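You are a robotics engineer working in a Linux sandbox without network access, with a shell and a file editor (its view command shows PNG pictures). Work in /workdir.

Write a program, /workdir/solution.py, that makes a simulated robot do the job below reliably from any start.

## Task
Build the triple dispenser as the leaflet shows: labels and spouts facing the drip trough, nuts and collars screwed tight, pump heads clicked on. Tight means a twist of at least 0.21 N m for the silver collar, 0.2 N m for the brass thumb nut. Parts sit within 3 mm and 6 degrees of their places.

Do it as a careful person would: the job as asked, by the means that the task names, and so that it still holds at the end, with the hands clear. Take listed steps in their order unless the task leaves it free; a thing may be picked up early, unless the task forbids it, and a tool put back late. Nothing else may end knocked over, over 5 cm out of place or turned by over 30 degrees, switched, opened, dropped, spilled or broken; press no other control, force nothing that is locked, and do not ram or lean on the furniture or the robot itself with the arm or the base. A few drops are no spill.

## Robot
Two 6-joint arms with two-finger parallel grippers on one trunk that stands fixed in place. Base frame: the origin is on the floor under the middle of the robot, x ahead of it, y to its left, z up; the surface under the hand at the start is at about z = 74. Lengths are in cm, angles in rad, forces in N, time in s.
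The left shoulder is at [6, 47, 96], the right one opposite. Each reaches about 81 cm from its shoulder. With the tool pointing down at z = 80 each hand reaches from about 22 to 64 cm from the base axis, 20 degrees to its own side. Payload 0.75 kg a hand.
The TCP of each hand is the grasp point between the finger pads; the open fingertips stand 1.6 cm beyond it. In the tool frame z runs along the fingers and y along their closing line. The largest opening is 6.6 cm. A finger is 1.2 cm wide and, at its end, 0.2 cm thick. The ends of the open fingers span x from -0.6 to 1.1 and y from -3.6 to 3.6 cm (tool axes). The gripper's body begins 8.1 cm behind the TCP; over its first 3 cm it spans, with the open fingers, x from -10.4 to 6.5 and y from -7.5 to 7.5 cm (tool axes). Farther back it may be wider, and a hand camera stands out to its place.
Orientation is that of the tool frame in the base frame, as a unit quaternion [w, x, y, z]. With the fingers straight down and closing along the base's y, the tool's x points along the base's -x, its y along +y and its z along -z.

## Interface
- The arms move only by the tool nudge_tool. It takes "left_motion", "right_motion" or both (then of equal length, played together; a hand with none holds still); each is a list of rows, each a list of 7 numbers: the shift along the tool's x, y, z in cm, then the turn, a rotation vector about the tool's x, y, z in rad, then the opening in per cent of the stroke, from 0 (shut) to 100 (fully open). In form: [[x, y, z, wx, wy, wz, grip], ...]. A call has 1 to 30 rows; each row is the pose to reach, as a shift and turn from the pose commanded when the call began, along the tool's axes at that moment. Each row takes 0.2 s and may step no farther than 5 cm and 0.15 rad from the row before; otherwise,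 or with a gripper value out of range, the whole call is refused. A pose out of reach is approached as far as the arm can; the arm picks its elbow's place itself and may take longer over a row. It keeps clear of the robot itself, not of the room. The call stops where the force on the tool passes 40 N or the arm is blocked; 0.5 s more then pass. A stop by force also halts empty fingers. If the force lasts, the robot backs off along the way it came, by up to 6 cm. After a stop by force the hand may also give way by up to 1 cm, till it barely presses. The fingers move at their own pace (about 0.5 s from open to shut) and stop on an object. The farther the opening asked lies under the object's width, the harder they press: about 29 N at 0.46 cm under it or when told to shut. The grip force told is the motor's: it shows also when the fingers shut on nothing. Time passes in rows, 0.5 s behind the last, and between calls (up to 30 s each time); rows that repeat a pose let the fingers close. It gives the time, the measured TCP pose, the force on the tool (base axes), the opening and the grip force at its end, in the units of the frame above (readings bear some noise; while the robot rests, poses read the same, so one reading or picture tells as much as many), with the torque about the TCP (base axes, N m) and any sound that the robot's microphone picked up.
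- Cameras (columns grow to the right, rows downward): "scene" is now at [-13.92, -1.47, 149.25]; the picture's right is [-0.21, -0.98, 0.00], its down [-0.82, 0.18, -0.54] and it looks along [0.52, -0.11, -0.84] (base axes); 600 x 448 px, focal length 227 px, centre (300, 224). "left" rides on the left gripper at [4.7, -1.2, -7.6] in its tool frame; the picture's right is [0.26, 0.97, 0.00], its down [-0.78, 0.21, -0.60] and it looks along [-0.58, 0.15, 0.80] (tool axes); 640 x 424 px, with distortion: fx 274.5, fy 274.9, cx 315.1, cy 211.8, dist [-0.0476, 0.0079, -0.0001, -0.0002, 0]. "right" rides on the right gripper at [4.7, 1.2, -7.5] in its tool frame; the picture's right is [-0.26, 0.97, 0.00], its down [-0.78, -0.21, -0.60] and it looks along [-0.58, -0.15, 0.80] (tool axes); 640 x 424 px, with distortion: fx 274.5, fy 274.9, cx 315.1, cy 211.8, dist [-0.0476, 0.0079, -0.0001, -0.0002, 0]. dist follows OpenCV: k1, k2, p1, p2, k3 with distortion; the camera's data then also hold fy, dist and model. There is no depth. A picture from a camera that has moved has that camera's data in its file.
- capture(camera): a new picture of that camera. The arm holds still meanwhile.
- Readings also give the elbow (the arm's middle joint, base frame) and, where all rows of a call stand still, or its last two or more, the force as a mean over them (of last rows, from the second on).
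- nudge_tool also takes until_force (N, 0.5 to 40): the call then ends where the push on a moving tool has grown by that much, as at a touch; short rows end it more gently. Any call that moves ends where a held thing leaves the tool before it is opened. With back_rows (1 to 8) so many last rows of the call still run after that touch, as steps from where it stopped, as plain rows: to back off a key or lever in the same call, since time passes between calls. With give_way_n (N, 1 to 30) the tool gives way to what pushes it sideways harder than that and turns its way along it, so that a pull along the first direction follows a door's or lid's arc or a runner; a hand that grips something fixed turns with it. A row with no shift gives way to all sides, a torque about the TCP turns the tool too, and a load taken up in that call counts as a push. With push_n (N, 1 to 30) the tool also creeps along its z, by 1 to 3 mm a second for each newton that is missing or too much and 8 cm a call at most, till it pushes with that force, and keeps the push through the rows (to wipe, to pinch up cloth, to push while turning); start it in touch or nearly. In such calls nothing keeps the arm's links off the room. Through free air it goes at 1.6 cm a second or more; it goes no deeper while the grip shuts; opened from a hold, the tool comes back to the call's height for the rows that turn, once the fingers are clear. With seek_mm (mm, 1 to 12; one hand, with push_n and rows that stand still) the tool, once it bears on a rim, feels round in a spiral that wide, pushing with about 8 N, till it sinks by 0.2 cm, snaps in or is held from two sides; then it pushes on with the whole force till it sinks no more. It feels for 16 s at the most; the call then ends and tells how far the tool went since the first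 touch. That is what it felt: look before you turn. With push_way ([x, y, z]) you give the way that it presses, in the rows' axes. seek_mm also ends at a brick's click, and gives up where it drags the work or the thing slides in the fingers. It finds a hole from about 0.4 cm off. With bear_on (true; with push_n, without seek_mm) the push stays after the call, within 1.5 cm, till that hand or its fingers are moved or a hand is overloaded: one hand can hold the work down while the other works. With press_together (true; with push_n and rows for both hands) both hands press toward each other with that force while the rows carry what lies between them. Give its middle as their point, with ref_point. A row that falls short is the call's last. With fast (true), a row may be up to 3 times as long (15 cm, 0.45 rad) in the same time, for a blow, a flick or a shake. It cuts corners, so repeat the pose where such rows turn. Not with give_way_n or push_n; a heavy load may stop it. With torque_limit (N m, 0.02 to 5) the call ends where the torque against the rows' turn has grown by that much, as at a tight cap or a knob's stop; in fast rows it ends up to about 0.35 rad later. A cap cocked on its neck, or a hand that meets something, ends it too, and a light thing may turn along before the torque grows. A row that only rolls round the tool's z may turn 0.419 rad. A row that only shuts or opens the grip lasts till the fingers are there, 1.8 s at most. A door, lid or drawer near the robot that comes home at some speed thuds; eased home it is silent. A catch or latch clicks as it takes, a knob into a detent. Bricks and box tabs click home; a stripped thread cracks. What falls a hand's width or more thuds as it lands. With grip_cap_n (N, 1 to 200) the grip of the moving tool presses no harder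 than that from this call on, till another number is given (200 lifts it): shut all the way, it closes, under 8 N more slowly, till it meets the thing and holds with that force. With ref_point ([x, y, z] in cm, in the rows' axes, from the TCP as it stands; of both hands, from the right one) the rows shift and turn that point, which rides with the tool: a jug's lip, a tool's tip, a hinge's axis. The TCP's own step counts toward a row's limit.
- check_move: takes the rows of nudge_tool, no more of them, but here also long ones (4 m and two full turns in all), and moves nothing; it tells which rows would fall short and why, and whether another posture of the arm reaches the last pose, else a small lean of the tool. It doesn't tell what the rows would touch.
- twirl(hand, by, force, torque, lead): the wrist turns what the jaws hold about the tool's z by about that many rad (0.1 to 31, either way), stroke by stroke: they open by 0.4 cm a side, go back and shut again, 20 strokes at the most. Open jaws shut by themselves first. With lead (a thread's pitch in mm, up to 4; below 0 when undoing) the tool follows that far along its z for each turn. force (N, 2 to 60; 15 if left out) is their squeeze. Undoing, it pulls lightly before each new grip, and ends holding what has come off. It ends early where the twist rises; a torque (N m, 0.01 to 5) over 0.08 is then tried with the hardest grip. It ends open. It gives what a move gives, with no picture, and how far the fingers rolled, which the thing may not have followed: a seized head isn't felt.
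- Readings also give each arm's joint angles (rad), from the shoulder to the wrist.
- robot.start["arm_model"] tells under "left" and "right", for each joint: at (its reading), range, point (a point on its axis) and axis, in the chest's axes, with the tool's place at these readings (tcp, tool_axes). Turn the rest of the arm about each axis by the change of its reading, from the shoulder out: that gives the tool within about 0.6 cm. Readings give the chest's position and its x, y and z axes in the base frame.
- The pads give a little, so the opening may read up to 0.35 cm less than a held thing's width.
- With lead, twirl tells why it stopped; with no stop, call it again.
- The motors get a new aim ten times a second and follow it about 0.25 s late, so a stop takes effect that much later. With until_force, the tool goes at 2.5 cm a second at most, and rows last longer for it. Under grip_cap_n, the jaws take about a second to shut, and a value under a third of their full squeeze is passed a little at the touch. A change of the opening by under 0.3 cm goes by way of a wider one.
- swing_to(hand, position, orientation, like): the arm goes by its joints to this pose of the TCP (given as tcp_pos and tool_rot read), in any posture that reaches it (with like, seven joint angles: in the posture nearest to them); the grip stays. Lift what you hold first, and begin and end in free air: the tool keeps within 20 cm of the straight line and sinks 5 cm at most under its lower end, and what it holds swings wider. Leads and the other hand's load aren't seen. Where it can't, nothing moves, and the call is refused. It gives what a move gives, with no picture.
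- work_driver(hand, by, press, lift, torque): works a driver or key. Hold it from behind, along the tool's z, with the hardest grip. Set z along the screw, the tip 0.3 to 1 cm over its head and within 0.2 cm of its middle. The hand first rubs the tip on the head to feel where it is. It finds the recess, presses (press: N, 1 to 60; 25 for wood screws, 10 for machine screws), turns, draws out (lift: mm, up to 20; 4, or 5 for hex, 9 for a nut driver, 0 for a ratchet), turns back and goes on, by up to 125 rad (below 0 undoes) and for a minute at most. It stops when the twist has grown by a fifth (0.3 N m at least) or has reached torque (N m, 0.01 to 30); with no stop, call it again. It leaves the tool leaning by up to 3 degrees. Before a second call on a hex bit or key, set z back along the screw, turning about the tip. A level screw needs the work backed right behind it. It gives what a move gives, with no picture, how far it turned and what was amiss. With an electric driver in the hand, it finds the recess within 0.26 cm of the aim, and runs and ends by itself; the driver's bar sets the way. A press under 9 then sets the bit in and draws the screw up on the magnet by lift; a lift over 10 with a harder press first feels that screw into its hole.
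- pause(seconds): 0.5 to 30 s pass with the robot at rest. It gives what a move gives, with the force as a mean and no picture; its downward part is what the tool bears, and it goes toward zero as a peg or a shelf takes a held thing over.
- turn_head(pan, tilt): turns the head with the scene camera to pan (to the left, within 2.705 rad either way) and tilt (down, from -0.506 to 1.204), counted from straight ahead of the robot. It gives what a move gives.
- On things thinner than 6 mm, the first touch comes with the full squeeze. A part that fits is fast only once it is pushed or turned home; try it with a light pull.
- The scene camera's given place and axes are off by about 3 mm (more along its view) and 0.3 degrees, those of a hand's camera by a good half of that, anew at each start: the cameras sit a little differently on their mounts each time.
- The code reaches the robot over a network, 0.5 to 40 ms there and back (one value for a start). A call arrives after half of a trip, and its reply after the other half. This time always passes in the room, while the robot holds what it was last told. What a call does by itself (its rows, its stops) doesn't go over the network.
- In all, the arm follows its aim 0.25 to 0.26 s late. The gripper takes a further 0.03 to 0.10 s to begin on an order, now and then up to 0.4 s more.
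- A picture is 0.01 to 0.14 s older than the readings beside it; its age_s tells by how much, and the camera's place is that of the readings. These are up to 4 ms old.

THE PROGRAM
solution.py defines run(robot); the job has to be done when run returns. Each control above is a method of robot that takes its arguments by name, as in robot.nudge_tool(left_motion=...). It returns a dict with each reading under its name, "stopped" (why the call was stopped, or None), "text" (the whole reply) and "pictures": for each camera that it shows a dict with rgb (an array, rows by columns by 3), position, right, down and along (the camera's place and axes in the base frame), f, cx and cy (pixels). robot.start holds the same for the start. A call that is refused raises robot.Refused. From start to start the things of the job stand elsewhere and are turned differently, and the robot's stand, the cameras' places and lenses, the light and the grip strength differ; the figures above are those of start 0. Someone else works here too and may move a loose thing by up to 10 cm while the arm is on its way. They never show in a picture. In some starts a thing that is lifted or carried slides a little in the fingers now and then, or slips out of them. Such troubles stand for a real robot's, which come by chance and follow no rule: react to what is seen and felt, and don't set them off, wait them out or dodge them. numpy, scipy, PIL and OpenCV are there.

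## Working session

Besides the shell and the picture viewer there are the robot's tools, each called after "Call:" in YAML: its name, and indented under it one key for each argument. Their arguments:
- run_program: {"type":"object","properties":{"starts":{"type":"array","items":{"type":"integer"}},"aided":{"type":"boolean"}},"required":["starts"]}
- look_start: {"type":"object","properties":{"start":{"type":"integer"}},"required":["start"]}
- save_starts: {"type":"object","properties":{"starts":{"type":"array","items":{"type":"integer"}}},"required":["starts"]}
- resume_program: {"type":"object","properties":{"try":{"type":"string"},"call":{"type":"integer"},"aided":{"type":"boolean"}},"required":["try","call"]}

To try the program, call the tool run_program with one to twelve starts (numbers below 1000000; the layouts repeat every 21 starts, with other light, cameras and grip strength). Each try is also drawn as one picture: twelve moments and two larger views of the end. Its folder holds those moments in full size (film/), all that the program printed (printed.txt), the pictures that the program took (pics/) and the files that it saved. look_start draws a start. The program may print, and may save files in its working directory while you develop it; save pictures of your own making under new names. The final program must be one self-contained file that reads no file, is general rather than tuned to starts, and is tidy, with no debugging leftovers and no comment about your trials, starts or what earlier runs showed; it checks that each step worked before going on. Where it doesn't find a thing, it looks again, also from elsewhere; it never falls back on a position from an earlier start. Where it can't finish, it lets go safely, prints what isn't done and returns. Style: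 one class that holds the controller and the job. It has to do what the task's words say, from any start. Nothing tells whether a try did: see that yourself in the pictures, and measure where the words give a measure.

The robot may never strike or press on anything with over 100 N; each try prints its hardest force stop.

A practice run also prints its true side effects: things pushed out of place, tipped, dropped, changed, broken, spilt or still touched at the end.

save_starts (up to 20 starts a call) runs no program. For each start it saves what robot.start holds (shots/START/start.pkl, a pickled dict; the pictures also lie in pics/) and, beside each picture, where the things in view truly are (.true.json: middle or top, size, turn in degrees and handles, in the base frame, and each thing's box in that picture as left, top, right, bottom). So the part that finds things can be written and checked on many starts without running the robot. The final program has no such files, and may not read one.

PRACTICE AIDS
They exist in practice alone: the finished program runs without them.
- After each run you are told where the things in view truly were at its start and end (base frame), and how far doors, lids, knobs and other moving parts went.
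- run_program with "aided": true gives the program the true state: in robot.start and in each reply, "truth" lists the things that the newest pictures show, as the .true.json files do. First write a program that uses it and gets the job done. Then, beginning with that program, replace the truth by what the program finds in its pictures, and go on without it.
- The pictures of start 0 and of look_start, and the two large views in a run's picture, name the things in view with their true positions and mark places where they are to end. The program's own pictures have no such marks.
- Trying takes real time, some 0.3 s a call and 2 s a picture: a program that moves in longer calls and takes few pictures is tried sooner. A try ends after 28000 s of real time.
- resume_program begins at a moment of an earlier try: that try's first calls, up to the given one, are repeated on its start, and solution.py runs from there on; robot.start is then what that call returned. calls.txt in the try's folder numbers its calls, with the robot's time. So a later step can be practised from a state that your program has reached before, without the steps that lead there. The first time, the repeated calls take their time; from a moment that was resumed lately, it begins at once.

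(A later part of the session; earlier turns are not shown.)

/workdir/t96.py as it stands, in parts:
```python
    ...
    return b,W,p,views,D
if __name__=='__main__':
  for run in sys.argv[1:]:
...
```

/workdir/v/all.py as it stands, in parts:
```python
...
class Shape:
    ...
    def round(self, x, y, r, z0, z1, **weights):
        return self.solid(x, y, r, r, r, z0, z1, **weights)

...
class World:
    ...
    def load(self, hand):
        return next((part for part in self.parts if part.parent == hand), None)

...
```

Call:
run_program:
  starts: [105,106,107,108,109,110,111,112,113,114,115,116]

```text
start 105: the program ran to its end; ended at 1814 s after 1270 calls; force stops 0; side effects: none; picture: runs/028_start105/film.png
truly, at the start (base frame, cm): dispenser rack middle [43.5, -12.2, 80.2], turned -90.0 degrees; shampoo bottle middle [41.1, 8.0, 80.3], turned -99.0 degrees; white pump middle [55.4, -35.7, 81.5], turned 86.0 degrees; conditioner bottle middle [67.8, 19.1, 80.3], turned -175.0 degrees; white pump middle [55.0, -41.2, 81.5], turned 86.0 degrees; body wash bottle middle [43.3, 37.8, 80.3], turned -125.0 degrees; white pump middle [54.5, -46.6, 81.5], turned 86.0 degrees; spacer sleeve middle [34.4, 33.1, 78.3], turned 102.0 degrees; spacer sleeve middle [47.5, 24.7, 78.3], turned 85.0 degrees; lock bar middle [63.0, -7.0, 75.6], turned -89.0 degrees; drip trough middle [30.8, -12.3, 75.3], turned -87.0 degrees; drip grid middle [31.3, -33.9, 75.7], turned -106.0 degrees; silver collar middle [57.1, -27.0, 74.9], turned -100.0 degrees; black pump head middle [64.5, -32.5, 75.0], turned 179.0 degrees; silver collar middle [42.0, -52.9, 74.9], turned -157.0 degrees; black pump head middle [32.5, -52.5, 75.0], turned -21.0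 degrees
truly, at the end (base frame, cm): dispenser rack middle [34.5, -9.2, 80.2], turned -92.0 degrees; shampoo bottle middle [37.0, -2.3, 81.1], turned -92.0 degrees; white pump middle [37.0, -2.3, 84.1], turned 131.0 degrees; conditioner bottle middle [36.8, -9.2, 81.1], turned -93.0 degrees; white pump middle [36.8, -9.1, 84.1], turned 132.0 degrees; body wash bottle middle [36.6, -16.3, 81.1], turned -93.0 degrees; white pump middle [36.6, -16.2, 84.1], turned 133.0 degrees; spacer sleeve middle [37.1, 3.5, 80.5], turned 70.0 degrees; spacer sleeve middle [36.4, -22.0, 80.5], turned -5.0 degrees; lock bar middle [36.8, -9.2, 85.0], turned -92.0 degrees; drip trough middle [31.1, -9.0, 76.1], turned -92.0 degrees; drip grid middle [31.2, -8.8, 76.9], turned -92.0 degrees; silver collar middle [37.0, -2.3, 87.0], turned 16.0 degrees; black pump head middle [35.3, -2.3, 90.7], turned -92.0 degrees; silver collar middle [36.6, -16.3, 87.0], turned -112.0 degrees; black pump head middle [34.9, -16.2, 90.7], turned -91.0 degrees
The dispenser is built.

start 106: the program ran to its end; ended at 2614 s after 1697 calls; force stops 0; side effects: none; picture: runs/028_start106/film.png
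truly, at the start (base frame, cm): dispenser rack middle [51.9, 4.1, 80.2], turned -92.0 degrees; shampoo bottle middle [43.8, 28.3, 80.3], turned 1.0 degrees; white pump middle [52.6, -19.7, 81.5], turned 83.0 degrees; conditioner bottle middle [60.0, 37.2, 80.3], turned -7.0 degrees; white pump middle [51.9, -25.2, 81.5], turned 83.0 degrees; body wash bottle middle [34.5, 21.8, 80.3], turned 171.0 degrees; white pump middle [51.3, -30.6, 81.5], turned 83.0 degrees; spacer sleeve middle [34.2, 33.3, 78.3], turned 125.0 degrees; spacer sleeve middle [50.1, 31.1, 78.3], turned 117.0 degrees; lock bar middle [66.3, 6.6, 75.6], turned -88.0 degrees; drip trough middle [30.5, 6.1, 75.3], turned 92.0 degrees; drip grid middle [35.5, -24.1, 75.7], turned -84.0 degrees; silver collar middle [39.9, -1.4, 74.9], turned -155.0 degrees; black pump head middle [42.8, -17.0, 75.0], turned -90.0 degrees; silver collar middle [37.0, -8.9, 74.9], turned 128.0 degrees; black pump head middle [41.8, -28.4, 75.0], turned 20.0 degrees
truly, at the end (base frame, cm): dispenser rack middle [36.0, -9.0, 80.2], turned -90.0 degrees; shampoo bottle middle [38.1, -2.0, 81.1], turned -92.0 degrees; white pump middle [38.1, -1.9, 84.1], turned 112.0 degrees; conditioner bottle middle [38.2, -9.0, 81.1], turned -91.0 degrees; white pump middle [38.2, -9.0, 84.1], turned 118.0 degrees; body wash bottle middle [38.4, -15.9, 81.1], turned -90.0 degrees; white pump middle [38.3, -15.9, 84.1], turned 111.0 degrees; spacer sleeve middle [38.1, 3.8, 80.5], turned 98.0 degrees; spacer sleeve middle [38.3, -21.8, 80.5], turned 34.0 degrees; lock bar middle [38.3, -8.9, 85.0], turned -90.0 degrees; drip trough middle [32.4, -9.1, 76.1], turned -90.0 degrees; drip grid middle [32.5, -8.9, 76.9], turned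 -90.0 degrees; silver collar middle [38.1, -2.0, 87.0], turned -145.0 degrees; black pump head middle [36.7, -15.9, 90.7], turned -91.0 degrees; silver collar middle [38.4, -15.9, 87.0], turned 121.0 degrees; black pump head middle [36.5, -9.1, 90.7], turned -88.0 degrees
Trouble: the conditioner does not go in.
Trouble: the conditioner is not where it should be.
Trouble: the pump is not where it should be.
Trouble: the pump is not where it should be.
Trouble: the pump is not where it should be.
Trouble: the pump is not where it should be.
Trouble: the pump is not where it should be.
Trouble: the pump is not where it should be.
Trouble: the pump is not where it should be.
Trouble: the pump is not where it should be.
Trouble: the fingers do not get around the collar.
The dispenser is built.

start 107: the program ran to its end; ended at 1462 s after 941 calls; force stops 1, the hardest at 40 N; side effects: none; picture: runs/028_start107/film.png
truly, at the start (base frame, cm): dispenser rack middle [45.8, 6.7, 80.2], turned -92.0 degrees; shampoo bottle middle [44.2, 28.6, 80.3], turned 175.0 degrees; white pump middle [57.2, -14.6, 81.5], turned 82.0 degrees; conditioner bottle middle [58.2, 43.2, 80.3], turned 165.0 degrees; white pump middle [56.4, -20.1, 81.5], turned 82.0 degrees; body wash bottle middle [34.2, 28.5, 80.3], turned -122.0 degrees; white pump middle [55.7, -25.5, 81.5], turned 82.0 degrees; spacer sleeve middle [29.8, 39.5, 78.3], turned 125.0 degrees; spacer sleeve middle [48.8, 34.8, 78.3], turned 105.0 degrees; lock bar middle [58.4, 7.3, 75.6], turned -83.0 degrees; drip trough middle [33.4, 2.4, 75.3], turned -97.0 degrees; drip grid middle [32.1, -29.1, 75.7], turned -77.0 degrees; silver collar middle [26.7, 17.1, 74.9], turned 23.0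 degrees; black pump head middle [51.4, -35.2, 75.0], turned 160.0 degrees; silver collar middle [47.8, -12.3, 74.9], turned -115.0 degrees; black pump head middle [40.2, -41.1, 75.0], turned -60.0 degrees
truly, at the end (base frame, cm): dispenser rack middle [36.7, -9.3, 80.2], turned -89.0 degrees; shampoo bottle middle [38.9, -2.3, 81.1], turned -89.0 degrees; white pump middle [57.1, -14.6, 81.5], turned 77.0 degrees; conditioner bottle middle [38.8, -9.2, 81.1], turned -89.0 degrees; white pump middle [39.3, -16.0, 84.1], turned 120.0 degrees; body wash bottle middle [39.1, -16.2, 81.1], turned -89.0 degrees; white pump middle [55.5, -25.5, 81.5], turned 76.0 degrees; spacer sleeve middle [38.8, 3.6, 80.5], turned 79.0 degrees; spacer sleeve middle [39.1, -22.0, 80.5], turned 37.0 degrees; lock bar middle [39.0, -9.3, 85.0], turned -89.0 degrees; drip trough middle [33.3, -9.2, 76.1], turned 90.0 degrees; drip grid middle [33.3, -9.2, 76.9], turned -90.0 degrees; silver collar middle [26.7, 17.1, 74.9], turned 23.0 degrees; black pump head middle [51.9, -47.6, 75.0], turned 118.0 degrees; silver collar middle [58.4, -41.0, 74.9], turned -143.0 degrees; black pump head middle [40.2, -41.1, 75.0], turned -60.0 degrees
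Trouble: the rack slipped from the fingers.
Trouble: the rack is not where it should be.
Trouble: the trough slipped from the fingers.
Trouble: the conditioner slipped from the fingers.
Trouble: the nut is not where it should be.
Trouble: the pump is not where it should be.
Trouble: the pump is not where it should be.
Trouble: the pump is not where it should be.
Trouble: the pump is not where it should be.
Trouble: the pump is not where it should be.
Trouble: the pump is not where it should be.
Trouble: the pump is not where it should be.
Trouble: the pump is not where it should be.
Trouble: the pump is not where it should be.
Trouble: the pump is not where it should be.
Giving up: the pump is not where it should be.
Not fitted: 2 x pump, 3 x collar, 3 x head

start 108: the program ran to its end; ended at 1754 s after 1241 calls; force stops 0; side effects: none; picture: runs/028_start108/film.png
truly, at the start (base frame, cm): dispenser rack middle [46.4, -12.6, 80.2], turned 83.0 degrees; shampoo bottle middle [32.6, 2.9, 80.3], turned -49.0 degrees; white pump middle [50.9, -39.1, 81.5], turned 98.0 degrees; conditioner bottle middle [29.8, 23.8, 80.3], turned -154.0 degrees; white pump middle [51.7, -44.6, 81.5], turned 98.0 degrees; body wash bottle middle [56.2, 9.2, 80.3], turned 123.0 degrees; white pump middle [52.5, -50.0, 81.5], turned 98.0 degrees; spacer sleeve middle [38.3, 11.1, 78.3], turned 61.0 degrees; spacer sleeve middle [41.8, 29.6, 78.3], turned 53.0 degrees; lock bar middle [61.2, -12.8, 75.6], turned -90.0 degrees; drip trough middle [31.2, -21.0, 75.3], turned -70.0 degrees; drip grid middle [27.7, -46.5, 75.7], turned -94.0 degrees; silver collar middle [61.5, -33.0, 74.9], turned -95.0 degrees; black pump head middle [37.6, -36.6, 75.0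], turned 34.0 degrees; silver collar middle [34.4, -44.7, 74.9], turned -79.0 degrees; black pump head middle [35.7, -55.0, 75.0], turned 151.0 degrees
truly, at the end (base frame, cm): dispenser rack middle [40.6, -9.9, 80.2], turned 90.0 degrees; shampoo bottle middle [38.5, -16.9, 81.1], turned 90.0 degrees; white pump middle [38.3, -3.0, 84.1], turned 154.0 degrees; conditioner bottle middle [38.3, -10.0, 81.1], turned 89.0 degrees; white pump middle [38.3, -10.0, 84.1], turned 156.0 degrees; body wash bottle middle [38.3, -3.0, 81.1], turned 92.0 degrees; white pump middle [38.4, -16.9, 84.1], turned 152.0 degrees; spacer sleeve middle [38.4, -22.7, 80.5], turned 74.0 degrees; spacer sleeve middle [38.3, 2.8, 80.5], turned 30.0 degrees; lock bar middle [38.4, -9.9, 85.0], turned -90.0 degrees; drip trough middle [44.1, -9.8, 76.1], turned -90.0 degrees; drip grid middle [44.2, -9.8, 76.9], turned -90.0 degrees; silver collar middle [38.3, -3.0, 87.0], turned -38.0 degrees; black pump head middle [40.0, -3.0, 90.7], turned 91.0 degrees; silver collar middle [38.3, -10.0, 87.0], turned -55.0 degrees; black pump head middle [40.2, -16.9, 90.7], turned 91.0 degrees
The dispenser is built.

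start 109: the program ran to its end; ended at 2021 s after 1406 calls; force stops 0; side effects: none; picture: runs/028_start109/film.png
truly, at the start (base frame, cm): dispenser rack middle [45.1, 6.1, 80.2], turned -93.0 degrees; shampoo bottle middle [28.8, 28.7, 80.3], turned 4.0 degrees; white pump middle [56.2, -20.1, 81.5], turned 81.0 degrees; conditioner bottle middle [39.0, 52.8, 80.3], turned -166.0 degrees; white pump middle [55.4, -25.5, 81.5], turned 81.0 degrees; body wash bottle middle [47.8, 27.7, 80.3], turned 96.0 degrees; white pump middle [54.5, -30.9, 81.5], turned 81.0 degrees; spacer sleeve middle [46.0, 34.4, 78.3], turned 51.0 degrees; spacer sleeve middle [34.7, 33.5, 78.3], turned 109.0 degrees; lock bar middle [59.2, 9.3, 75.6], turned -100.0 degrees; drip trough middle [32.1, 0.5, 75.3], turned 87.0 degrees; drip grid middle [39.9, -42.6, 75.7], turned -8.0 degrees; silver collar middle [44.2, -20.5, 74.9], turned -77.0 degrees; black pump head middle [35.0, -16.0, 75.0], turned 106.0 degrees; silver collar middle [33.1, -25.4, 74.9], turned -169.0 degrees; black pump head middle [56.9, -9.6, 75.0], turned 90.0 degrees
truly, at the end (base frame, cm): dispenser rack middle [36.9, -11.6, 80.2], turned -95.0 degrees; shampoo bottle middle [39.8, -4.8, 81.1], turned -96.0 degrees; white pump middle [39.8, -4.7, 84.1], turned 117.0 degrees; conditioner bottle middle [39.2, -11.7, 81.1], turned -96.0 degrees; white pump middle [39.2, -11.8, 84.1], turned 107.0 degrees; body wash bottle middle [38.5, -18.8, 81.1], turned -94.0 degrees; white pump middle [38.4, -18.8, 84.1], turned 98.0 degrees; spacer sleeve middle [40.4, 0.9, 80.5], turned -2.0 degrees; spacer sleeve middle [37.9, -24.5, 80.5], turned 43.0 degrees; lock bar middle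 [39.1, -11.7, 85.0], turned -95.0 degrees; drip trough middle [33.5, -11.2, 76.1], turned 85.0 degrees; drip grid middle [33.6, -11.2, 76.9], turned 85.0 degrees; silver collar middle [39.8, -4.8, 87.0], turned -141.0 degrees; black pump head middle [36.8, -18.6, 90.7], turned -96.0 degrees; silver collar middle [39.2, -11.7, 87.0], turned -146.0 degrees; black pump head middle [38.1, -4.6, 90.7], turned -96.0 degrees
Trouble: the rack is not where it should be.
Trouble: the fingers do not get around the nut.
Trouble: the head does not sit right.
The dispenser is built.

start 110: the program ran to its end; ended at 2036 s after 1381 calls; force stops 0; side effects: none; picture: runs/028_start110/film.png
truly, at the start (base frame, cm): dispenser rack middle [53.2, -0.7, 80.2], turned -93.0 degrees; shampoo bottle middle [33.3, 5.9, 80.3], turned 103.0 degrees; white pump middle [60.5, -39.8, 81.5], turned 61.0 degrees; conditioner bottle middle [36.9, 37.0, 80.3], turned 132.0 degrees; white pump middle [57.8, -44.6, 81.5], turned 61.0 degrees; body wash bottle middle [66.7, 23.2, 80.3], turned 107.0 degrees; white pump middle [55.2, -49.4, 81.5], turned 61.0 degrees; spacer sleeve middle [39.4, 17.0, 78.3], turned 83.0 degrees; spacer sleeve middle [46.7, 27.8, 78.3], turned 74.0 degrees; lock bar middle [68.3, -15.4, 75.6], turned -91.0 degrees; drip trough middle [39.0, -10.2, 75.3], turned 70.0 degrees; drip grid middle [32.4, -48.1, 75.7], turned 77.0 degrees; silver collar middle [43.7, -40.9, 74.9], turned 80.0 degrees; black pump head middle [39.1, -25.6, 75.0], turned -155.0 degrees; silver collar middle [56.8, -25.3, 74.9], turned -42.0 degrees; black pump head middle [32.1, -33.7, 75.0], turned 24.0 degrees
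truly, at the end (base frame, cm): dispenser rack middle [36.2, -9.5, 80.2], turned -90.0 degrees; shampoo bottle middle [38.5, -2.6, 81.1], turned -91.0 degrees; white pump middle [38.5, -2.6, 84.1], turned 113.0 degrees; conditioner bottle middle [38.4, -9.6, 81.1], turned -92.0 degrees; white pump middle [38.4, -9.5, 84.1], turned 106.0 degrees; body wash bottle middle [38.4, -16.5, 81.1], turned -91.0 degrees; white pump middle [38.4, -16.6, 84.1], turned 106.0 degrees; spacer sleeve middle [38.4, -22.3, 80.5], turned 73.0 degrees; spacer sleeve middle [38.5, 3.3, 80.5], turned 47.0 degrees; lock bar middle [38.5, -9.5, 85.0], turned 90.0 degrees; drip trough middle [32.7, -9.5, 76.1], turned 90.0 degrees; drip grid middle [32.8, -9.3, 76.9], turned 90.0 degrees; silver collar middle [38.4, -16.5, 87.0], turned 95.0 degrees; black pump head middle [36.7, -16.5, 90.7], turned -90.0 degrees; silver collar middle [38.5, -2.6, 87.0], turned -34.0 degrees; black pump head middle [36.7, -9.5, 90.7], turned -91.0 degrees
The dispenser is built.

start 111: the program ran to its end; ended at 712 s after 465 calls; force stops 0; side effects: none; picture: runs/028_start111/film.png
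truly, at the start (base frame, cm): dispenser rack middle [47.5, -1.0, 80.2], turned -87.0 degrees; shampoo bottle middle [60.6, 15.0, 80.3], turned -13.0 degrees; white pump middle [50.2, -28.3, 81.5], turned 83.0 degrees; conditioner bottle middle [26.3, 18.3, 80.3], turned 166.0 degrees; white pump middle [49.5, -33.8, 81.5], turned 83.0 degrees; body wash bottle middle [63.9, 23.9, 80.3], turned -65.0 degrees; white pump middle [48.9, -39.3, 81.5], turned 83.0 degrees; spacer sleeve middle [29.3, 35.0, 78.3], turned 69.0 degrees; spacer sleeve middle [35.2, 36.9, 78.3], turned 81.0 degrees; lock bar middle [61.1, -4.6, 75.6], turned -89.0 degrees; drip trough middle [34.9, 6.3, 75.3], turned -78.0 degrees; drip grid middle [38.0, -27.7, 75.7], turned 113.0 degrees; silver collar middle [70.3, -33.5, 74.9], turned -29.0 degrees; black pump head middle [65.1, -51.1, 75.0], turned -18.0 degrees; silver collar middle [57.8, -24.6, 74.9], turned 3.0 degrees; black pump head middle [51.7, -49.4, 75.0], turned -14.0 degrees
truly, at the end (base frame, cm): dispenser rack middle [37.0, -9.3, 80.2], turned -90.0 degrees; shampoo bottle middle [39.3, -2.4, 81.1], turned -90.0 degrees; white pump middle [50.2, -28.3, 81.5], turned 83.0 degrees; conditioner bottle middle [39.3, -9.3, 81.1], turned -91.0 degrees; white pump middle [49.5, -33.8, 81.5], turned 83.0 degrees; body wash bottle middle [39.2, -16.2, 81.1], turned -90.0 degrees; white pump middle [48.9, -39.3, 81.5], turned 83.0 degrees; spacer sleeve middle [39.3, -22.2, 80.5], turned 10.0 degrees; spacer sleeve middle [39.3, 3.5, 80.5], turned 36.0 degrees; lock bar middle [39.4, -22.2, 81.8], turned 52.0 degrees; drip trough middle [33.6, -9.4, 76.1], turned -90.0 degrees; drip grid middle [33.7, -9.3, 76.9], turned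 90.0 degrees; silver collar middle [70.3, -33.5, 74.9], turned -29.0 degrees; black pump head middle [65.1, -51.1, 75.0], turned -18.0 degrees; silver collar middle [57.8, -24.6, 74.9], turned 3.0 degrees; black pump head middle [51.7, -49.4, 75.0], turned -14.0 degrees
Trouble: the bar was not caught.
Trouble: the bar slipped from the fingers.
Trouble: there is no way to move the bar.
Trouble: there is no way to move the bar.
Trouble: there is no way to move the bar.
Trouble: there is no way to move the bar.
Trouble: there is no way to move the bar.
Trouble: there is no way to move the bar.
Trouble: there is no way to move the bar.
Trouble: there is no way to move the bar.
Giving up: there is no way to move the bar.
Not fitted: 1 x bar, 2 x nut, 3 x pump, 3 x collar, 3 x head

start 112: the program ran to its end; ended at 1961 s after 1401 calls; force stops 0; side effects: none; picture: runs/028_start112/film.png
truly, at the start (base frame, cm): dispenser rack middle [46.8, 4.0, 80.2], turned -92.0 degrees; shampoo bottle middle [31.1, 44.0, 80.3], turned 15.0 degrees; white pump middle [57.3, -19.7, 81.5], turned 88.0 degrees; conditioner bottle middle [31.3, 16.9, 80.3], turned -133.0 degrees; white pump middle [57.0, -25.2, 81.5], turned 88.0 degrees; body wash bottle middle [50.9, 27.6, 80.3], turned -167.0 degrees; white pump middle [56.8, -30.7, 81.5], turned 88.0 degrees; spacer sleeve middle [31.5, 33.9, 78.3], turned 105.0 degrees; spacer sleeve middle [44.6, 33.0, 78.3], turned 116.0 degrees; lock bar middle [60.8, 9.1, 75.6], turned -85.0 degrees; drip trough middle [31.5, -0.3, 75.3], turned 65.0 degrees; drip grid middle [28.1, -23.2, 75.7], turned -84.0 degrees; silver collar middle [36.8, -33.3, 74.9], turned 66.0 degrees; black pump head middle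 [42.2, -15.9, 75.0], turned 46.0 degrees; silver collar middle [65.2, -25.5, 74.9], turned -92.0 degrees; black pump head middle [34.6, -41.1, 75.0], turned 8.0 degrees
truly, at the end (base frame, cm): dispenser rack middle [35.3, -9.2, 80.2], turned -92.0 degrees; shampoo bottle middle [37.8, -2.2, 81.1], turned -93.0 degrees; white pump middle [37.8, -2.2, 84.1], turned 88.0 degrees; conditioner bottle middle [37.5, -9.3, 81.1], turned -94.0 degrees; white pump middle [37.5, -9.2, 84.1], turned 98.0 degrees; body wash bottle middle [37.3, -16.2, 81.1], turned -93.0 degrees; white pump middle [37.3, -16.3, 84.1], turned 119.0 degrees; spacer sleeve middle [38.0, 3.5, 80.5], turned 74.0 degrees; spacer sleeve middle [37.1, -22.0, 80.5], turned 41.0 degrees; lock bar middle [37.6, -9.4, 85.0], turned -92.0 degrees; drip trough middle [31.9, -9.0, 76.1], turned 88.0 degrees; drip grid middle [32.0, -9.1, 76.9], turned -92.0 degrees; silver collar middle [37.3, -16.2, 87.0], turned 73.0 degrees; black pump head middle [35.6, -16.2, 90.7], turned -91.0 degrees; silver collar middle [37.8, -2.2, 87.0], turned -89.0 degrees; black pump head middle [35.8, -9.3, 90.7], turned -91.0 degrees
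Trouble: the rack is not where it should be.
Trouble: the grid does not sit right.
Trouble: the fingers do not get around the collar.
The dispenser is built.

start 113: the program ran to its end; ended at 1748 s after 1230 calls; force stops 0; side effects: none; picture: runs/028_start113/film.png
truly, at the start (base frame, cm): dispenser rack middle [45.7, -8.7, 80.2], turned -86.0 degrees; shampoo bottle middle [63.4, 28.2, 80.3], turned -1.0 degrees; white pump middle [47.3, -29.8, 81.5], turned 109.0 degrees; conditioner bottle middle [35.6, 15.4, 80.3], turned -145.0 degrees; white pump middle [49.2, -35.0, 81.5], turned 109.0 degrees; body wash bottle middle [51.3, 13.2, 80.3], turned 3.0 degrees; white pump middle [51.0, -40.2, 81.5], turned 109.0 degrees; spacer sleeve middle [46.6, 24.0, 78.3], turned 91.0 degrees; spacer sleeve middle [33.3, 27.0, 78.3], turned 103.0 degrees; lock bar middle [60.0, -3.1, 75.6], turned -83.0 degrees; drip trough middle [33.2, -6.5, 75.3], turned -91.0 degrees; drip grid middle [33.3, -44.8, 75.7], turned 128.0 degrees; silver collar middle [60.5, -34.7, 74.9], turned -119.0 degrees; black pump head middle [26.0, -1.4, 75.0], turned -36.0 degrees; silver collar middle [31.1, -25.0, 74.9], turned 45.0 degrees; black pump head middle [37.8, -30.0, 75.0], turned -154.0 degrees
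truly, at the end (base frame, cm): dispenser rack middle [36.8, -10.5, 80.2], turned -93.0 degrees; shampoo bottle middle [39.5, -3.6, 81.1], turned -94.0 degrees; white pump middle [39.5, -3.6, 84.1], turned 144.0 degrees; conditioner bottle middle [39.1, -10.6, 81.1], turned -95.0 degrees; white pump middle [39.1, -10.6, 84.1], turned 115.0 degrees; body wash bottle middle [38.7, -17.6, 81.1], turned -95.0 degrees; white pump middle [38.7, -17.7, 84.1], turned 144.0 degrees; spacer sleeve middle [38.4, -23.4, 80.5], turned 30.0 degrees; spacer sleeve middle [39.8, 2.1, 80.5], turned 85.0 degrees; lock bar middle [39.2, -10.6, 85.0], turned -93.0 degrees; drip trough middle [33.5, -10.2, 76.1], turned -93.0 degrees; drip grid middle [33.6, -10.0, 76.9], turned 87.0 degrees; silver collar middle [38.7, -17.6, 87.0], turned -104.0 degrees; black pump head middle [37.8, -3.6, 90.7], turned -92.0 degrees; silver collar middle [39.1, -10.6, 87.0], turned 62.0 degrees; black pump head middle [37.4, -10.5, 90.7], turned -95.0 degrees
Trouble: the trough is not where it should be.
Trouble: the grid is not where it should be.
Trouble: the fingers do not get around the body wash.
Trouble: the fingers do not get around the nut.
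The dispenser is built.

start 114: the program ran to its end; ended at 1082 s after 696 calls; force stops 0; side effects: none; picture: runs/028_start114/film.png
truly, at the start (base frame, cm): dispenser rack middle [51.9, 2.3, 80.2], turned -95.0 degrees; shampoo bottle middle [62.6, 26.9, 80.3], turned -109.0 degrees; white pump middle [54.4, -19.4, 81.5], turned 91.0 degrees; conditioner bottle middle [47.9, 47.3, 80.3], turned 82.0 degrees; white pump middle [54.5, -24.9, 81.5], turned 91.0 degrees; body wash bottle middle [39.3, 32.3, 80.3], turned -72.0 degrees; white pump middle [54.6, -30.4, 81.5], turned 91.0 degrees; spacer sleeve middle [46.2, 29.3, 78.3], turned 86.0 degrees; spacer sleeve middle [55.9, 36.0, 78.3], turned 90.0 degrees; lock bar middle [64.4, 7.0, 75.6], turned -90.0 degrees; drip trough middle [39.3, 14.3, 75.3], turned -93.0 degrees; drip grid middle [43.6, -42.6, 75.7], turned 166.0 degrees; silver collar middle [70.9, -28.9, 74.9], turned -86.0 degrees; black pump head middle [45.6, -30.1, 75.0], turned -50.0 degrees; silver collar middle [35.0, -31.3, 74.9], turned 104.0 degrees; black pump head middle [28.2, -41.3, 75.0], turned -2.0 degrees
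truly, at the end (base frame, cm): dispenser rack middle [35.8, -8.0, 80.2], turned -91.0 degrees; shampoo bottle middle [38.2, -1.1, 81.1], turned -91.0 degrees; white pump middle [53.9, -20.5, 81.5], turned 95.0 degrees; conditioner bottle middle [38.1, -8.1, 81.1], turned -91.0 degrees; white pump middle [54.4, -26.0, 81.5], turned 95.0 degrees; body wash bottle middle [37.8, -15.0, 81.1], turned -91.0 degrees; white pump middle [54.9, -31.4, 81.5], turned 95.0 degrees; spacer sleeve middle [37.8, -20.9, 80.5], turned -50.0 degrees; spacer sleeve middle [38.2, 4.7, 80.5], turned 47.0 degrees; lock bar middle [38.1, -8.0, 85.3], turned -91.0 degrees; drip trough middle [32.3, -8.0, 76.1], turned -91.0 degrees; drip grid middle [32.4, -8.0, 76.9], turned -91.0 degrees; silver collar middle [70.9, -28.9, 74.9], turned -86.0 degrees; black pump head middle [45.6, -30.1, 75.0], turned -50.0 degrees; silver collar middle [35.0, -31.3, 74.9], turned 104.0 degrees; black pump head middle [28.2, -41.3, 75.0], turned -2.0 degrees
Trouble: the trough slipped from the fingers.
Trouble: the sleeve slipped from the fingers.
Trouble: the bar slipped from the fingers.
Trouble: the nut slipped from the fingers.
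Trouble: the place of the nut is out of reach.
Trouble: the place of the nut is out of reach.
Trouble: the place of the nut is out of reach.
Trouble: the place of the nut is out of reach.
Trouble: the place of the nut is out of reach.
Trouble: the place of the nut is out of reach.
Trouble: the place of the nut is out of reach.
Trouble: the place of the nut is out of reach.
Trouble: the place of the nut is out of reach.
Trouble: the place of the nut is out of reach.
Giving up: the place of the nut is out of reach.
Not fitted: 1 x nut, 3 x pump, 3 x collar, 3 x head

start 115: the program ran to its end; ended at 1897 s after 1302 calls; force stops 0; side effects: none; picture: runs/028_start115/film.png
truly, at the start (base frame, cm): dispenser rack middle [47.2, -5.2, 80.2], turned 95.0 degrees; shampoo bottle middle [32.3, 8.2, 80.3], turned -169.0 degrees; white pump middle [57.5, -33.6, 81.5], turned 87.0 degrees; conditioner bottle middle [46.9, 38.6, 80.3], turned 30.0 degrees; white pump middle [57.3, -39.1, 81.5], turned 87.0 degrees; body wash bottle middle [51.4, 16.7, 80.3], turned 114.0 degrees; white pump middle [57.0, -44.6, 81.5], turned 87.0 degrees; spacer sleeve middle [46.3, 30.2, 78.3], turned 118.0 degrees; spacer sleeve middle [37.5, 38.3, 78.3], turned 128.0 degrees; lock bar middle [63.7, -2.3, 75.6], turned -85.0 degrees; drip trough middle [32.6, -8.1, 75.3], turned -87.0 degrees; drip grid middle [31.9, -39.8, 75.7], turned 109.0 degrees; silver collar middle [42.5, -31.4, 74.9], turned 172.0 degrees; black pump head middle [72.2, -28.1, 75.0], turned -98.0 degrees; silver collar middle [26.9, -5.4, 74.9], turned 176.0 degrees; black pump head middle [30.2, -24.0, 75.0], turned 137.0 degrees
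truly, at the end (base frame, cm): dispenser rack middle [38.8, -9.7, 80.2], turned 87.0 degrees; shampoo bottle middle [36.2, -16.6, 81.1], turned 87.0 degrees; white pump middle [37.0, -2.5, 84.1], turned 132.0 degrees; conditioner bottle middle [36.5, -9.6, 81.1], turned 86.0 degrees; white pump middle [36.5, -9.6, 84.1], turned 122.0 degrees; body wash bottle middle [37.0, -2.5, 81.1], turned 86.0 degrees; white pump middle [36.3, -16.5, 84.1], turned 147.0 degrees; spacer sleeve middle [35.9, -22.4, 80.5], turned 77.0 degrees; spacer sleeve middle [37.2, 3.1, 80.5], turned 85.0 degrees; lock bar middle [36.5, -9.5, 85.0], turned -93.0 degrees; drip trough middle [42.3, -9.8, 76.1], turned -93.0 degrees; silver collar middle [36.5, -9.6, 87.0], turned -144.0 degrees; black pump head middle [38.1, -9.8, 90.7], turned 86.0 degrees; silver collar middle [37.0, -2.5, 87.0], turned 76.0 degrees; black pump head middle [38.7, -2.6, 90.7], turned 87.0 degrees; silver collar middle [36.2, -16.6, 87.0], turned 92.0 degrees
Trouble: the trough is not where it should be.
Trouble: the trough slipped from the fingers.
The dispenser is built.

start 116: the program ran to its end; ended at 2048 s after 1393 calls; force stops 0; side effects: none; picture: runs/028_start116/film.png
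truly, at the start (base frame, cm): dispenser rack middle [45.9, 3.3, 80.2], turned 83.0 degrees; shampoo bottle middle [44.6, 24.0, 80.3], turned -81.0 degrees; white pump middle [56.9, -24.1, 81.5], turned 93.0 degrees; conditioner bottle middle [57.7, 28.2, 80.3], turned 175.0 degrees; white pump middle [57.2, -29.6, 81.5], turned 93.0 degrees; body wash bottle middle [37.6, 34.9, 80.3], turned 33.0 degrees; white pump middle [57.5, -35.1, 81.5], turned 93.0 degrees; spacer sleeve middle [27.3, 45.5, 78.3], turned 79.0 degrees; spacer sleeve middle [51.3, 33.7, 78.3], turned 86.0 degrees; lock bar middle [60.7, 8.4, 75.6], turned -97.0 degrees; drip trough middle [32.4, 11.1, 75.3], turned -93.0 degrees; drip grid middle [37.8, -38.5, 75.7], turned 156.0 degrees; silver collar middle [67.5, -15.9, 74.9], turned 0.0 degrees; black pump head middle [48.8, -15.1, 75.0], turned 93.0 degrees; silver collar middle [61.0, -15.8, 74.9], turned 58.0 degrees; black pump head middle [30.4, -21.0, 75.0], turned -5.0 degrees
truly, at the end (base frame, cm): dispenser rack middle [39.3, -8.5, 80.2], turned 90.0 degrees; shampoo bottle middle [37.1, -15.4, 81.1], turned 90.0 degrees; white pump middle [37.1, -1.4, 84.1], turned 134.0 degrees; conditioner bottle middle [37.1, -8.5, 81.1], turned 88.0 degrees; white pump middle [37.1, -8.5, 84.1], turned 114.0 degrees; body wash bottle middle [37.2, -1.5, 81.1], turned 89.0 degrees; white pump middle [37.1, -15.4, 84.1], turned 116.0 degrees; spacer sleeve middle [37.0, 4.3, 80.5], turned 49.0 degrees; spacer sleeve middle [37.0, -21.4, 80.5], turned 55.0 degrees; lock bar middle [37.2, -8.4, 85.0], turned 90.0 degrees; drip trough middle [42.9, -8.6, 76.1], turned 90.0 degrees; drip grid middle [43.0, -8.4, 76.9], turned 90.0 degrees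; silver collar middle [37.1, -15.4, 87.0], turned 168.0 degrees; black pump head middle [38.8, -15.4, 90.7], turned 89.0 degrees; silver collar middle [37.1, -8.5, 87.0], turned -121.0 degrees; black pump head middle [38.8, -1.5, 90.7], turned 90.0 degrees
Trouble: the head slipped from the fingers.
Trouble: the fingers do not get around the bar.
The dispenser is built.
```

```bash
cd /workdir; ls runs/028_start107; ls runs/028_start107/pics | wc -l; ls runs/028_start107/pics | tail -4; head -c 900 runs/028_start107/calls.txt; echo; tail -3 runs/028_start107/calls.txt | cut -c1-300; cat runs/028_start107/pics/$(ls runs/028_start107/pics | grep json | tail -1) | head -c 700; ls runs/028_start107/film; sed -n 1,30p rp.py | cut -c1-200
```

```text
calls.txt
film
film.png
pics
printed.txt
solution.py
466
986_right.json
986_right.png
988_right.json
988_right.png
1 0.7 s swing_to
2 3.7 s nudge_tool
3 3.7 s capture
4 4.5 s swing_to
5 7.8 s nudge_tool
6 7.9 s capture
7 8.9 s turn_head
8 9.0 s capture
9 12.5 s nudge_tool
10 12.5 s capture
11 14.2 s nudge_tool
12 14.2 s capture
13 16.6 s nudge_tool
14 16.7 s capture
15 19.1 s nudge_tool
16 19.1 s capture
17 20.9 s nudge_tool
18 21.0 s capture
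19 22.8 s nudge_tool
20 22.9 s capture
21 26.1 s nudge_tool
22 26.1 s capture
23 27.8 s nudge_tool
24 27.8 s capture
25 30.3 s nudge_tool
26 31.0 s swing_to
27 31.8 s nudge_tool
28 31.8 s capture
29 34.2 s nudge_tool
30 34.3 s capture
31 36.1 s nudge_tool
32 36.1 s capture
33 38.0 s nudge_tool
34 38.0 s capture
35 50.7 s nudge_tool
36 50.8 s capture
37 53.1 s nudge_tool
38 53.1 s capture
39 54.3 s nudge_tool
40 55.6 s nudge_tool
41 57.2 s nudge_tool
42 59.1 s nudge_tool
43 59.1 s capture
44 62.4 s nudge_tool
45 63.2 s nudge_tool
46 63.9 s nudge_tool
47 65.3 s nu
939 1454.5 s capture
940 1458.7 s nudge_tool
941 1462.1 s nudge_tool
{"position": [54.05, -31.88, 93.36], "right": [-0.978, 0.2084, 0.0057], "down": [0.1678, 0.7707, 0.6147], "along": [0.1238, 0.6021, -0.7887], "f": 274.5, "cx": 315.1, "cy": 211.8, "fy": 274.9, "dist": [-0.0476, 0.0079, -0.0001, -0.0002, 0], "model": "radial", "age_s": 0.029}00_0s.png
01_51s.png
02_91s.png
03_160s.png
04_223s.png
05_345s.png
06_483s.png
07_714s.png
08_836s.png
09_1031s.png
10_1208s.png
11_1462s.png
# rp.py name-regex runs... : replays the looks of each insert with the present source
import re,os
from devlib import *
NAME={'dispenser rack':'rack','shampoo bottle':'shampoo','white pump':'pump','conditioner bottle':'conditioner','body wash bottle':'body wash','spacer sleeve':'sleeve','lock bar':'bar','drip trough':'
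cv2.setNumThreads(1)
def error(W,p,truth):
    T=W.place(p);c=apply(T,p.shape.corners.reshape(-1,3));mid=apply(T,(p.shape.box[0]+p.shape.box[1])/2)
    if p.name=='rack': mid=T[:3,3]+UP*6.25
    ts=[t for t in truth or [] if NAME.get(t['name'])==p.name and norm(np.array(t['centre'])-mid)<3]
    if not ts: return None
    t=min(ts,key=lambda t:norm(np.array(t['centre'])-mid));e=mid-t['centre']
    if p.name=='rack': e[2]=0
    return np.r_[e,np.degrees(wrap(yaw_of(T)-np.radians(t['yaw']),2*np.pi/p.kind.alike)) if p.kind.alike else 0,np.degrees(np.arccos(min(T[2,2],1)))-t['tilt']]
def episodes(run):
    ep=None;touch=False
    for l in open(f'runs/{run}/log.txt'):
        m=re.search(r' grasp (.*?) (left|right)',l)
        if m or '== screw' in l or '== seek' in l or '== end' in l:
            if ep and ep[1]: yield ep
            ep=None
            if m: name=m[1]
        if '  in [' in l: ep=(name,[]);touch=False
        if 'TOUCH' in l or 'wiggle' in l or ' lower ' in l and ep and ep[1] and name in('bar','trough'): touch=True
        m=re.search(r'#(\d+) ',l)
        if m and ep and l.count('][')==1: ep[1].append((int(m[1]),touch));touch=False
def replay(run,name,shots,new=True,show=False):
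    b=None;out=[]
    for k,touch in shots[:9]:
        b1,h,pic,D=shot(run,k)
        if b is None:
```

View /workdir/runs/028_start111/film.png

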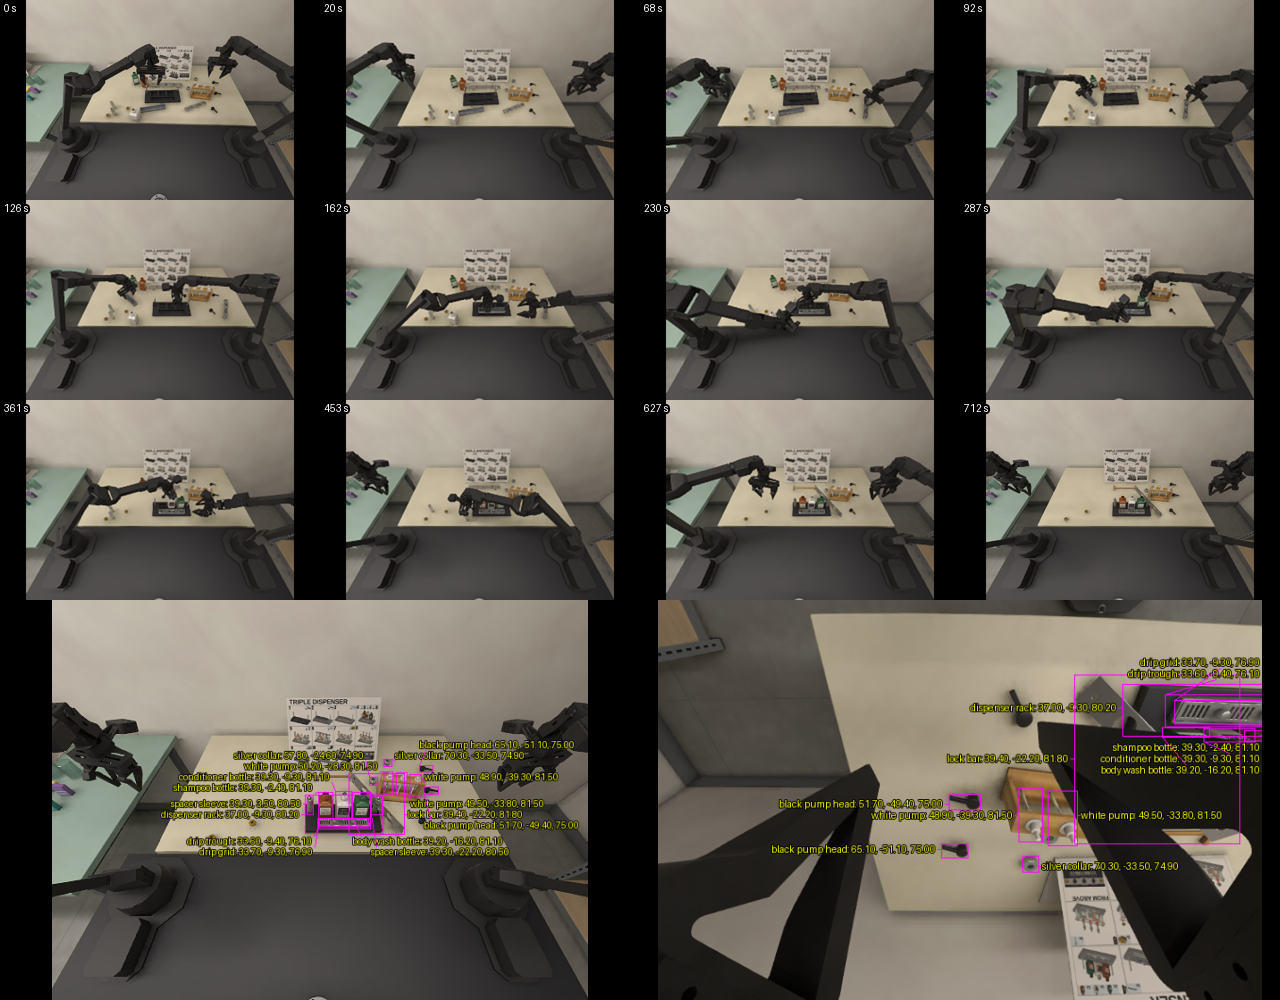

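```bash
cd /workdir; cat > pix.py <<'EOF'
# pix.py width run:index|run:a-b ... contact sheet of a run's pictures (index into the list; negative from the end)
import sys,glob,cv2,numpy as np,re
def pics(run): return sorted(glob.glob(f'runs/{run}/pics/*.png'),key=lambda f:int(re.search(r'(\d+)_\w+.png',f.split('/')[-1])[1]))
if __name__=='__main__':
    w=int(sys.argv[1]);ims=[]
    for a in sys.argv[2:]:
        run,ks=a.split(':');P=pics(run)
        for k in eval(f'np.r_[{ks.replace("~",":")}]'):
            im=cv2.resize(cv2.imread(P[k]),(w,w*424//640),interpolation=cv2.INTER_AREA);cv2.putText(im,f'{run[-3:]} {k%len(P)} {P[k].split("/")[-1][:-4]}',(3,14),0,.5,(0,0,255),1);ims.append(im)
    n=1600//w;ims+=[0*ims[0]]*(-len(ims)%min(n,len(ims)));cv2.imwrite('v/a.png',np.vstack([np.hstack(ims[i:i+n]) for i in range(0,len(ims),n)]))
EOF
rm -f v/a.png; python3 pix.py 400 028_start107:-8~0 028_start111:-4~0 028_start114:-8~0; python3 - <<'EOF'
from pix import *
import json
for f in pics('028_start107')[-95:]:
    d=json.load(open(f[:-3]+'json'));print(f.split('/')[-1][:5],np.round(d['position']).astype(int).tolist(),end=' ')
EOF
```

```text
608_l [23, 29, 84] 613_l [25, 11, 86] 622_r [23, 6, 86] 624_r [23, 6, 84] 635_r [34, -25, 97] 636_l [23, -1, 101] 640_l [24, -1, 101] 641_r [34, -25, 96] 648_r [34, -25, 95] 649_l [24, -1, 101] 656_r [34, -26, 99] 659_l [24, -1, 101] 660_r [44, -23, 99] 662_r [44, -22, 96] 671_r [44, -23, 95] 677_r [44, -23, 95] 684_r [44, -23, 95] 693_r [44, -23, 95] 700_r [44, -23, 95] 706_r [44, -23, 95] 714_r [44, -23, 95] 725_l [24, -1, 101] 726_r [44, -23, 100] 728_l [45, 40, 87] 732_l [49, 37, 108] 734_l [50, 28, 100] 736_l [51, 37, 87] 738_l [51, 37, 84] 746_l [35, 5, 97] 747_r [24, -18, 101] 749_r [24, -18, 101] 750_l [35, 6, 96] 759_l [35, 6, 95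] 760_r [24, -18, 101] 766_l [34, 6, 99] 768_r [24, -18, 101] 769_l [42, -1, 100] 771_l [42, -1, 96] 779_l [42, -1, 96] 785_l [42, -1, 96] 792_l [41, -1, 96] 801_l [42, -1, 96] 810_l [41, -1, 96] 820_l [41, -1, 96] 829_l [41, -1, 96] 839_r [24, -18, 101] 840_l [39, -1, 102] 842_r [51, -27, 98] 845_r [51, -26, 97] 856_r [35, -18, 108] 857_l [23, 5, 101] 860_l [23, 5, 101] 861_r [35, -18, 107] 865_r [35, -18, 100] 866_l [23, 5, 102] 872_l [23, 5, 102] 873_r [35, -18, 100] 875_r [35, -18, 100] 882_r [35, -18, 99] 883_l [23, 5, 102] 891_r [35, -18, 101] 893_r [51, -21, 97] 896_r [43, -28, 110] 898_r [45, -14, 104] 900_r [50, -26, 97] 903_r [40, -27, 110] 905_r [47, -15, 104] 907_r [50, -26, 97] 910_r [40, -27, 110] 912_r [47, -15, 105] 914_r [50, -25, 98] 917_r [40, -27, 110] 919_r [47, -15, 105] 922_r [50, -25, 98] 925_r [40, -27, 110] 927_r [47, -15, 104] 929_r [50, -24, 98] 932_r [40, -27, 110] 934_r [47, -15, 104] 936_r [50, -24, 98] 939_r [40, -27, 110] 941_r [47, -15, 104] 943_r [51, -27, 98] 946_r [40, -27, 110] 948_r [47, -15, 105] 950_r [51, -27, 97] 953_r [40, -27, 110] 955_r [47, -15, 105] 957_r [51, -23, 98] 960_r [46, -39, 87] 963_r [46, -39, 84] 978_r [45, -48, 85] 986_r [54, -32, 96] 988_r [54, -32, 93] 1000_ [54, -27, 103] 
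```

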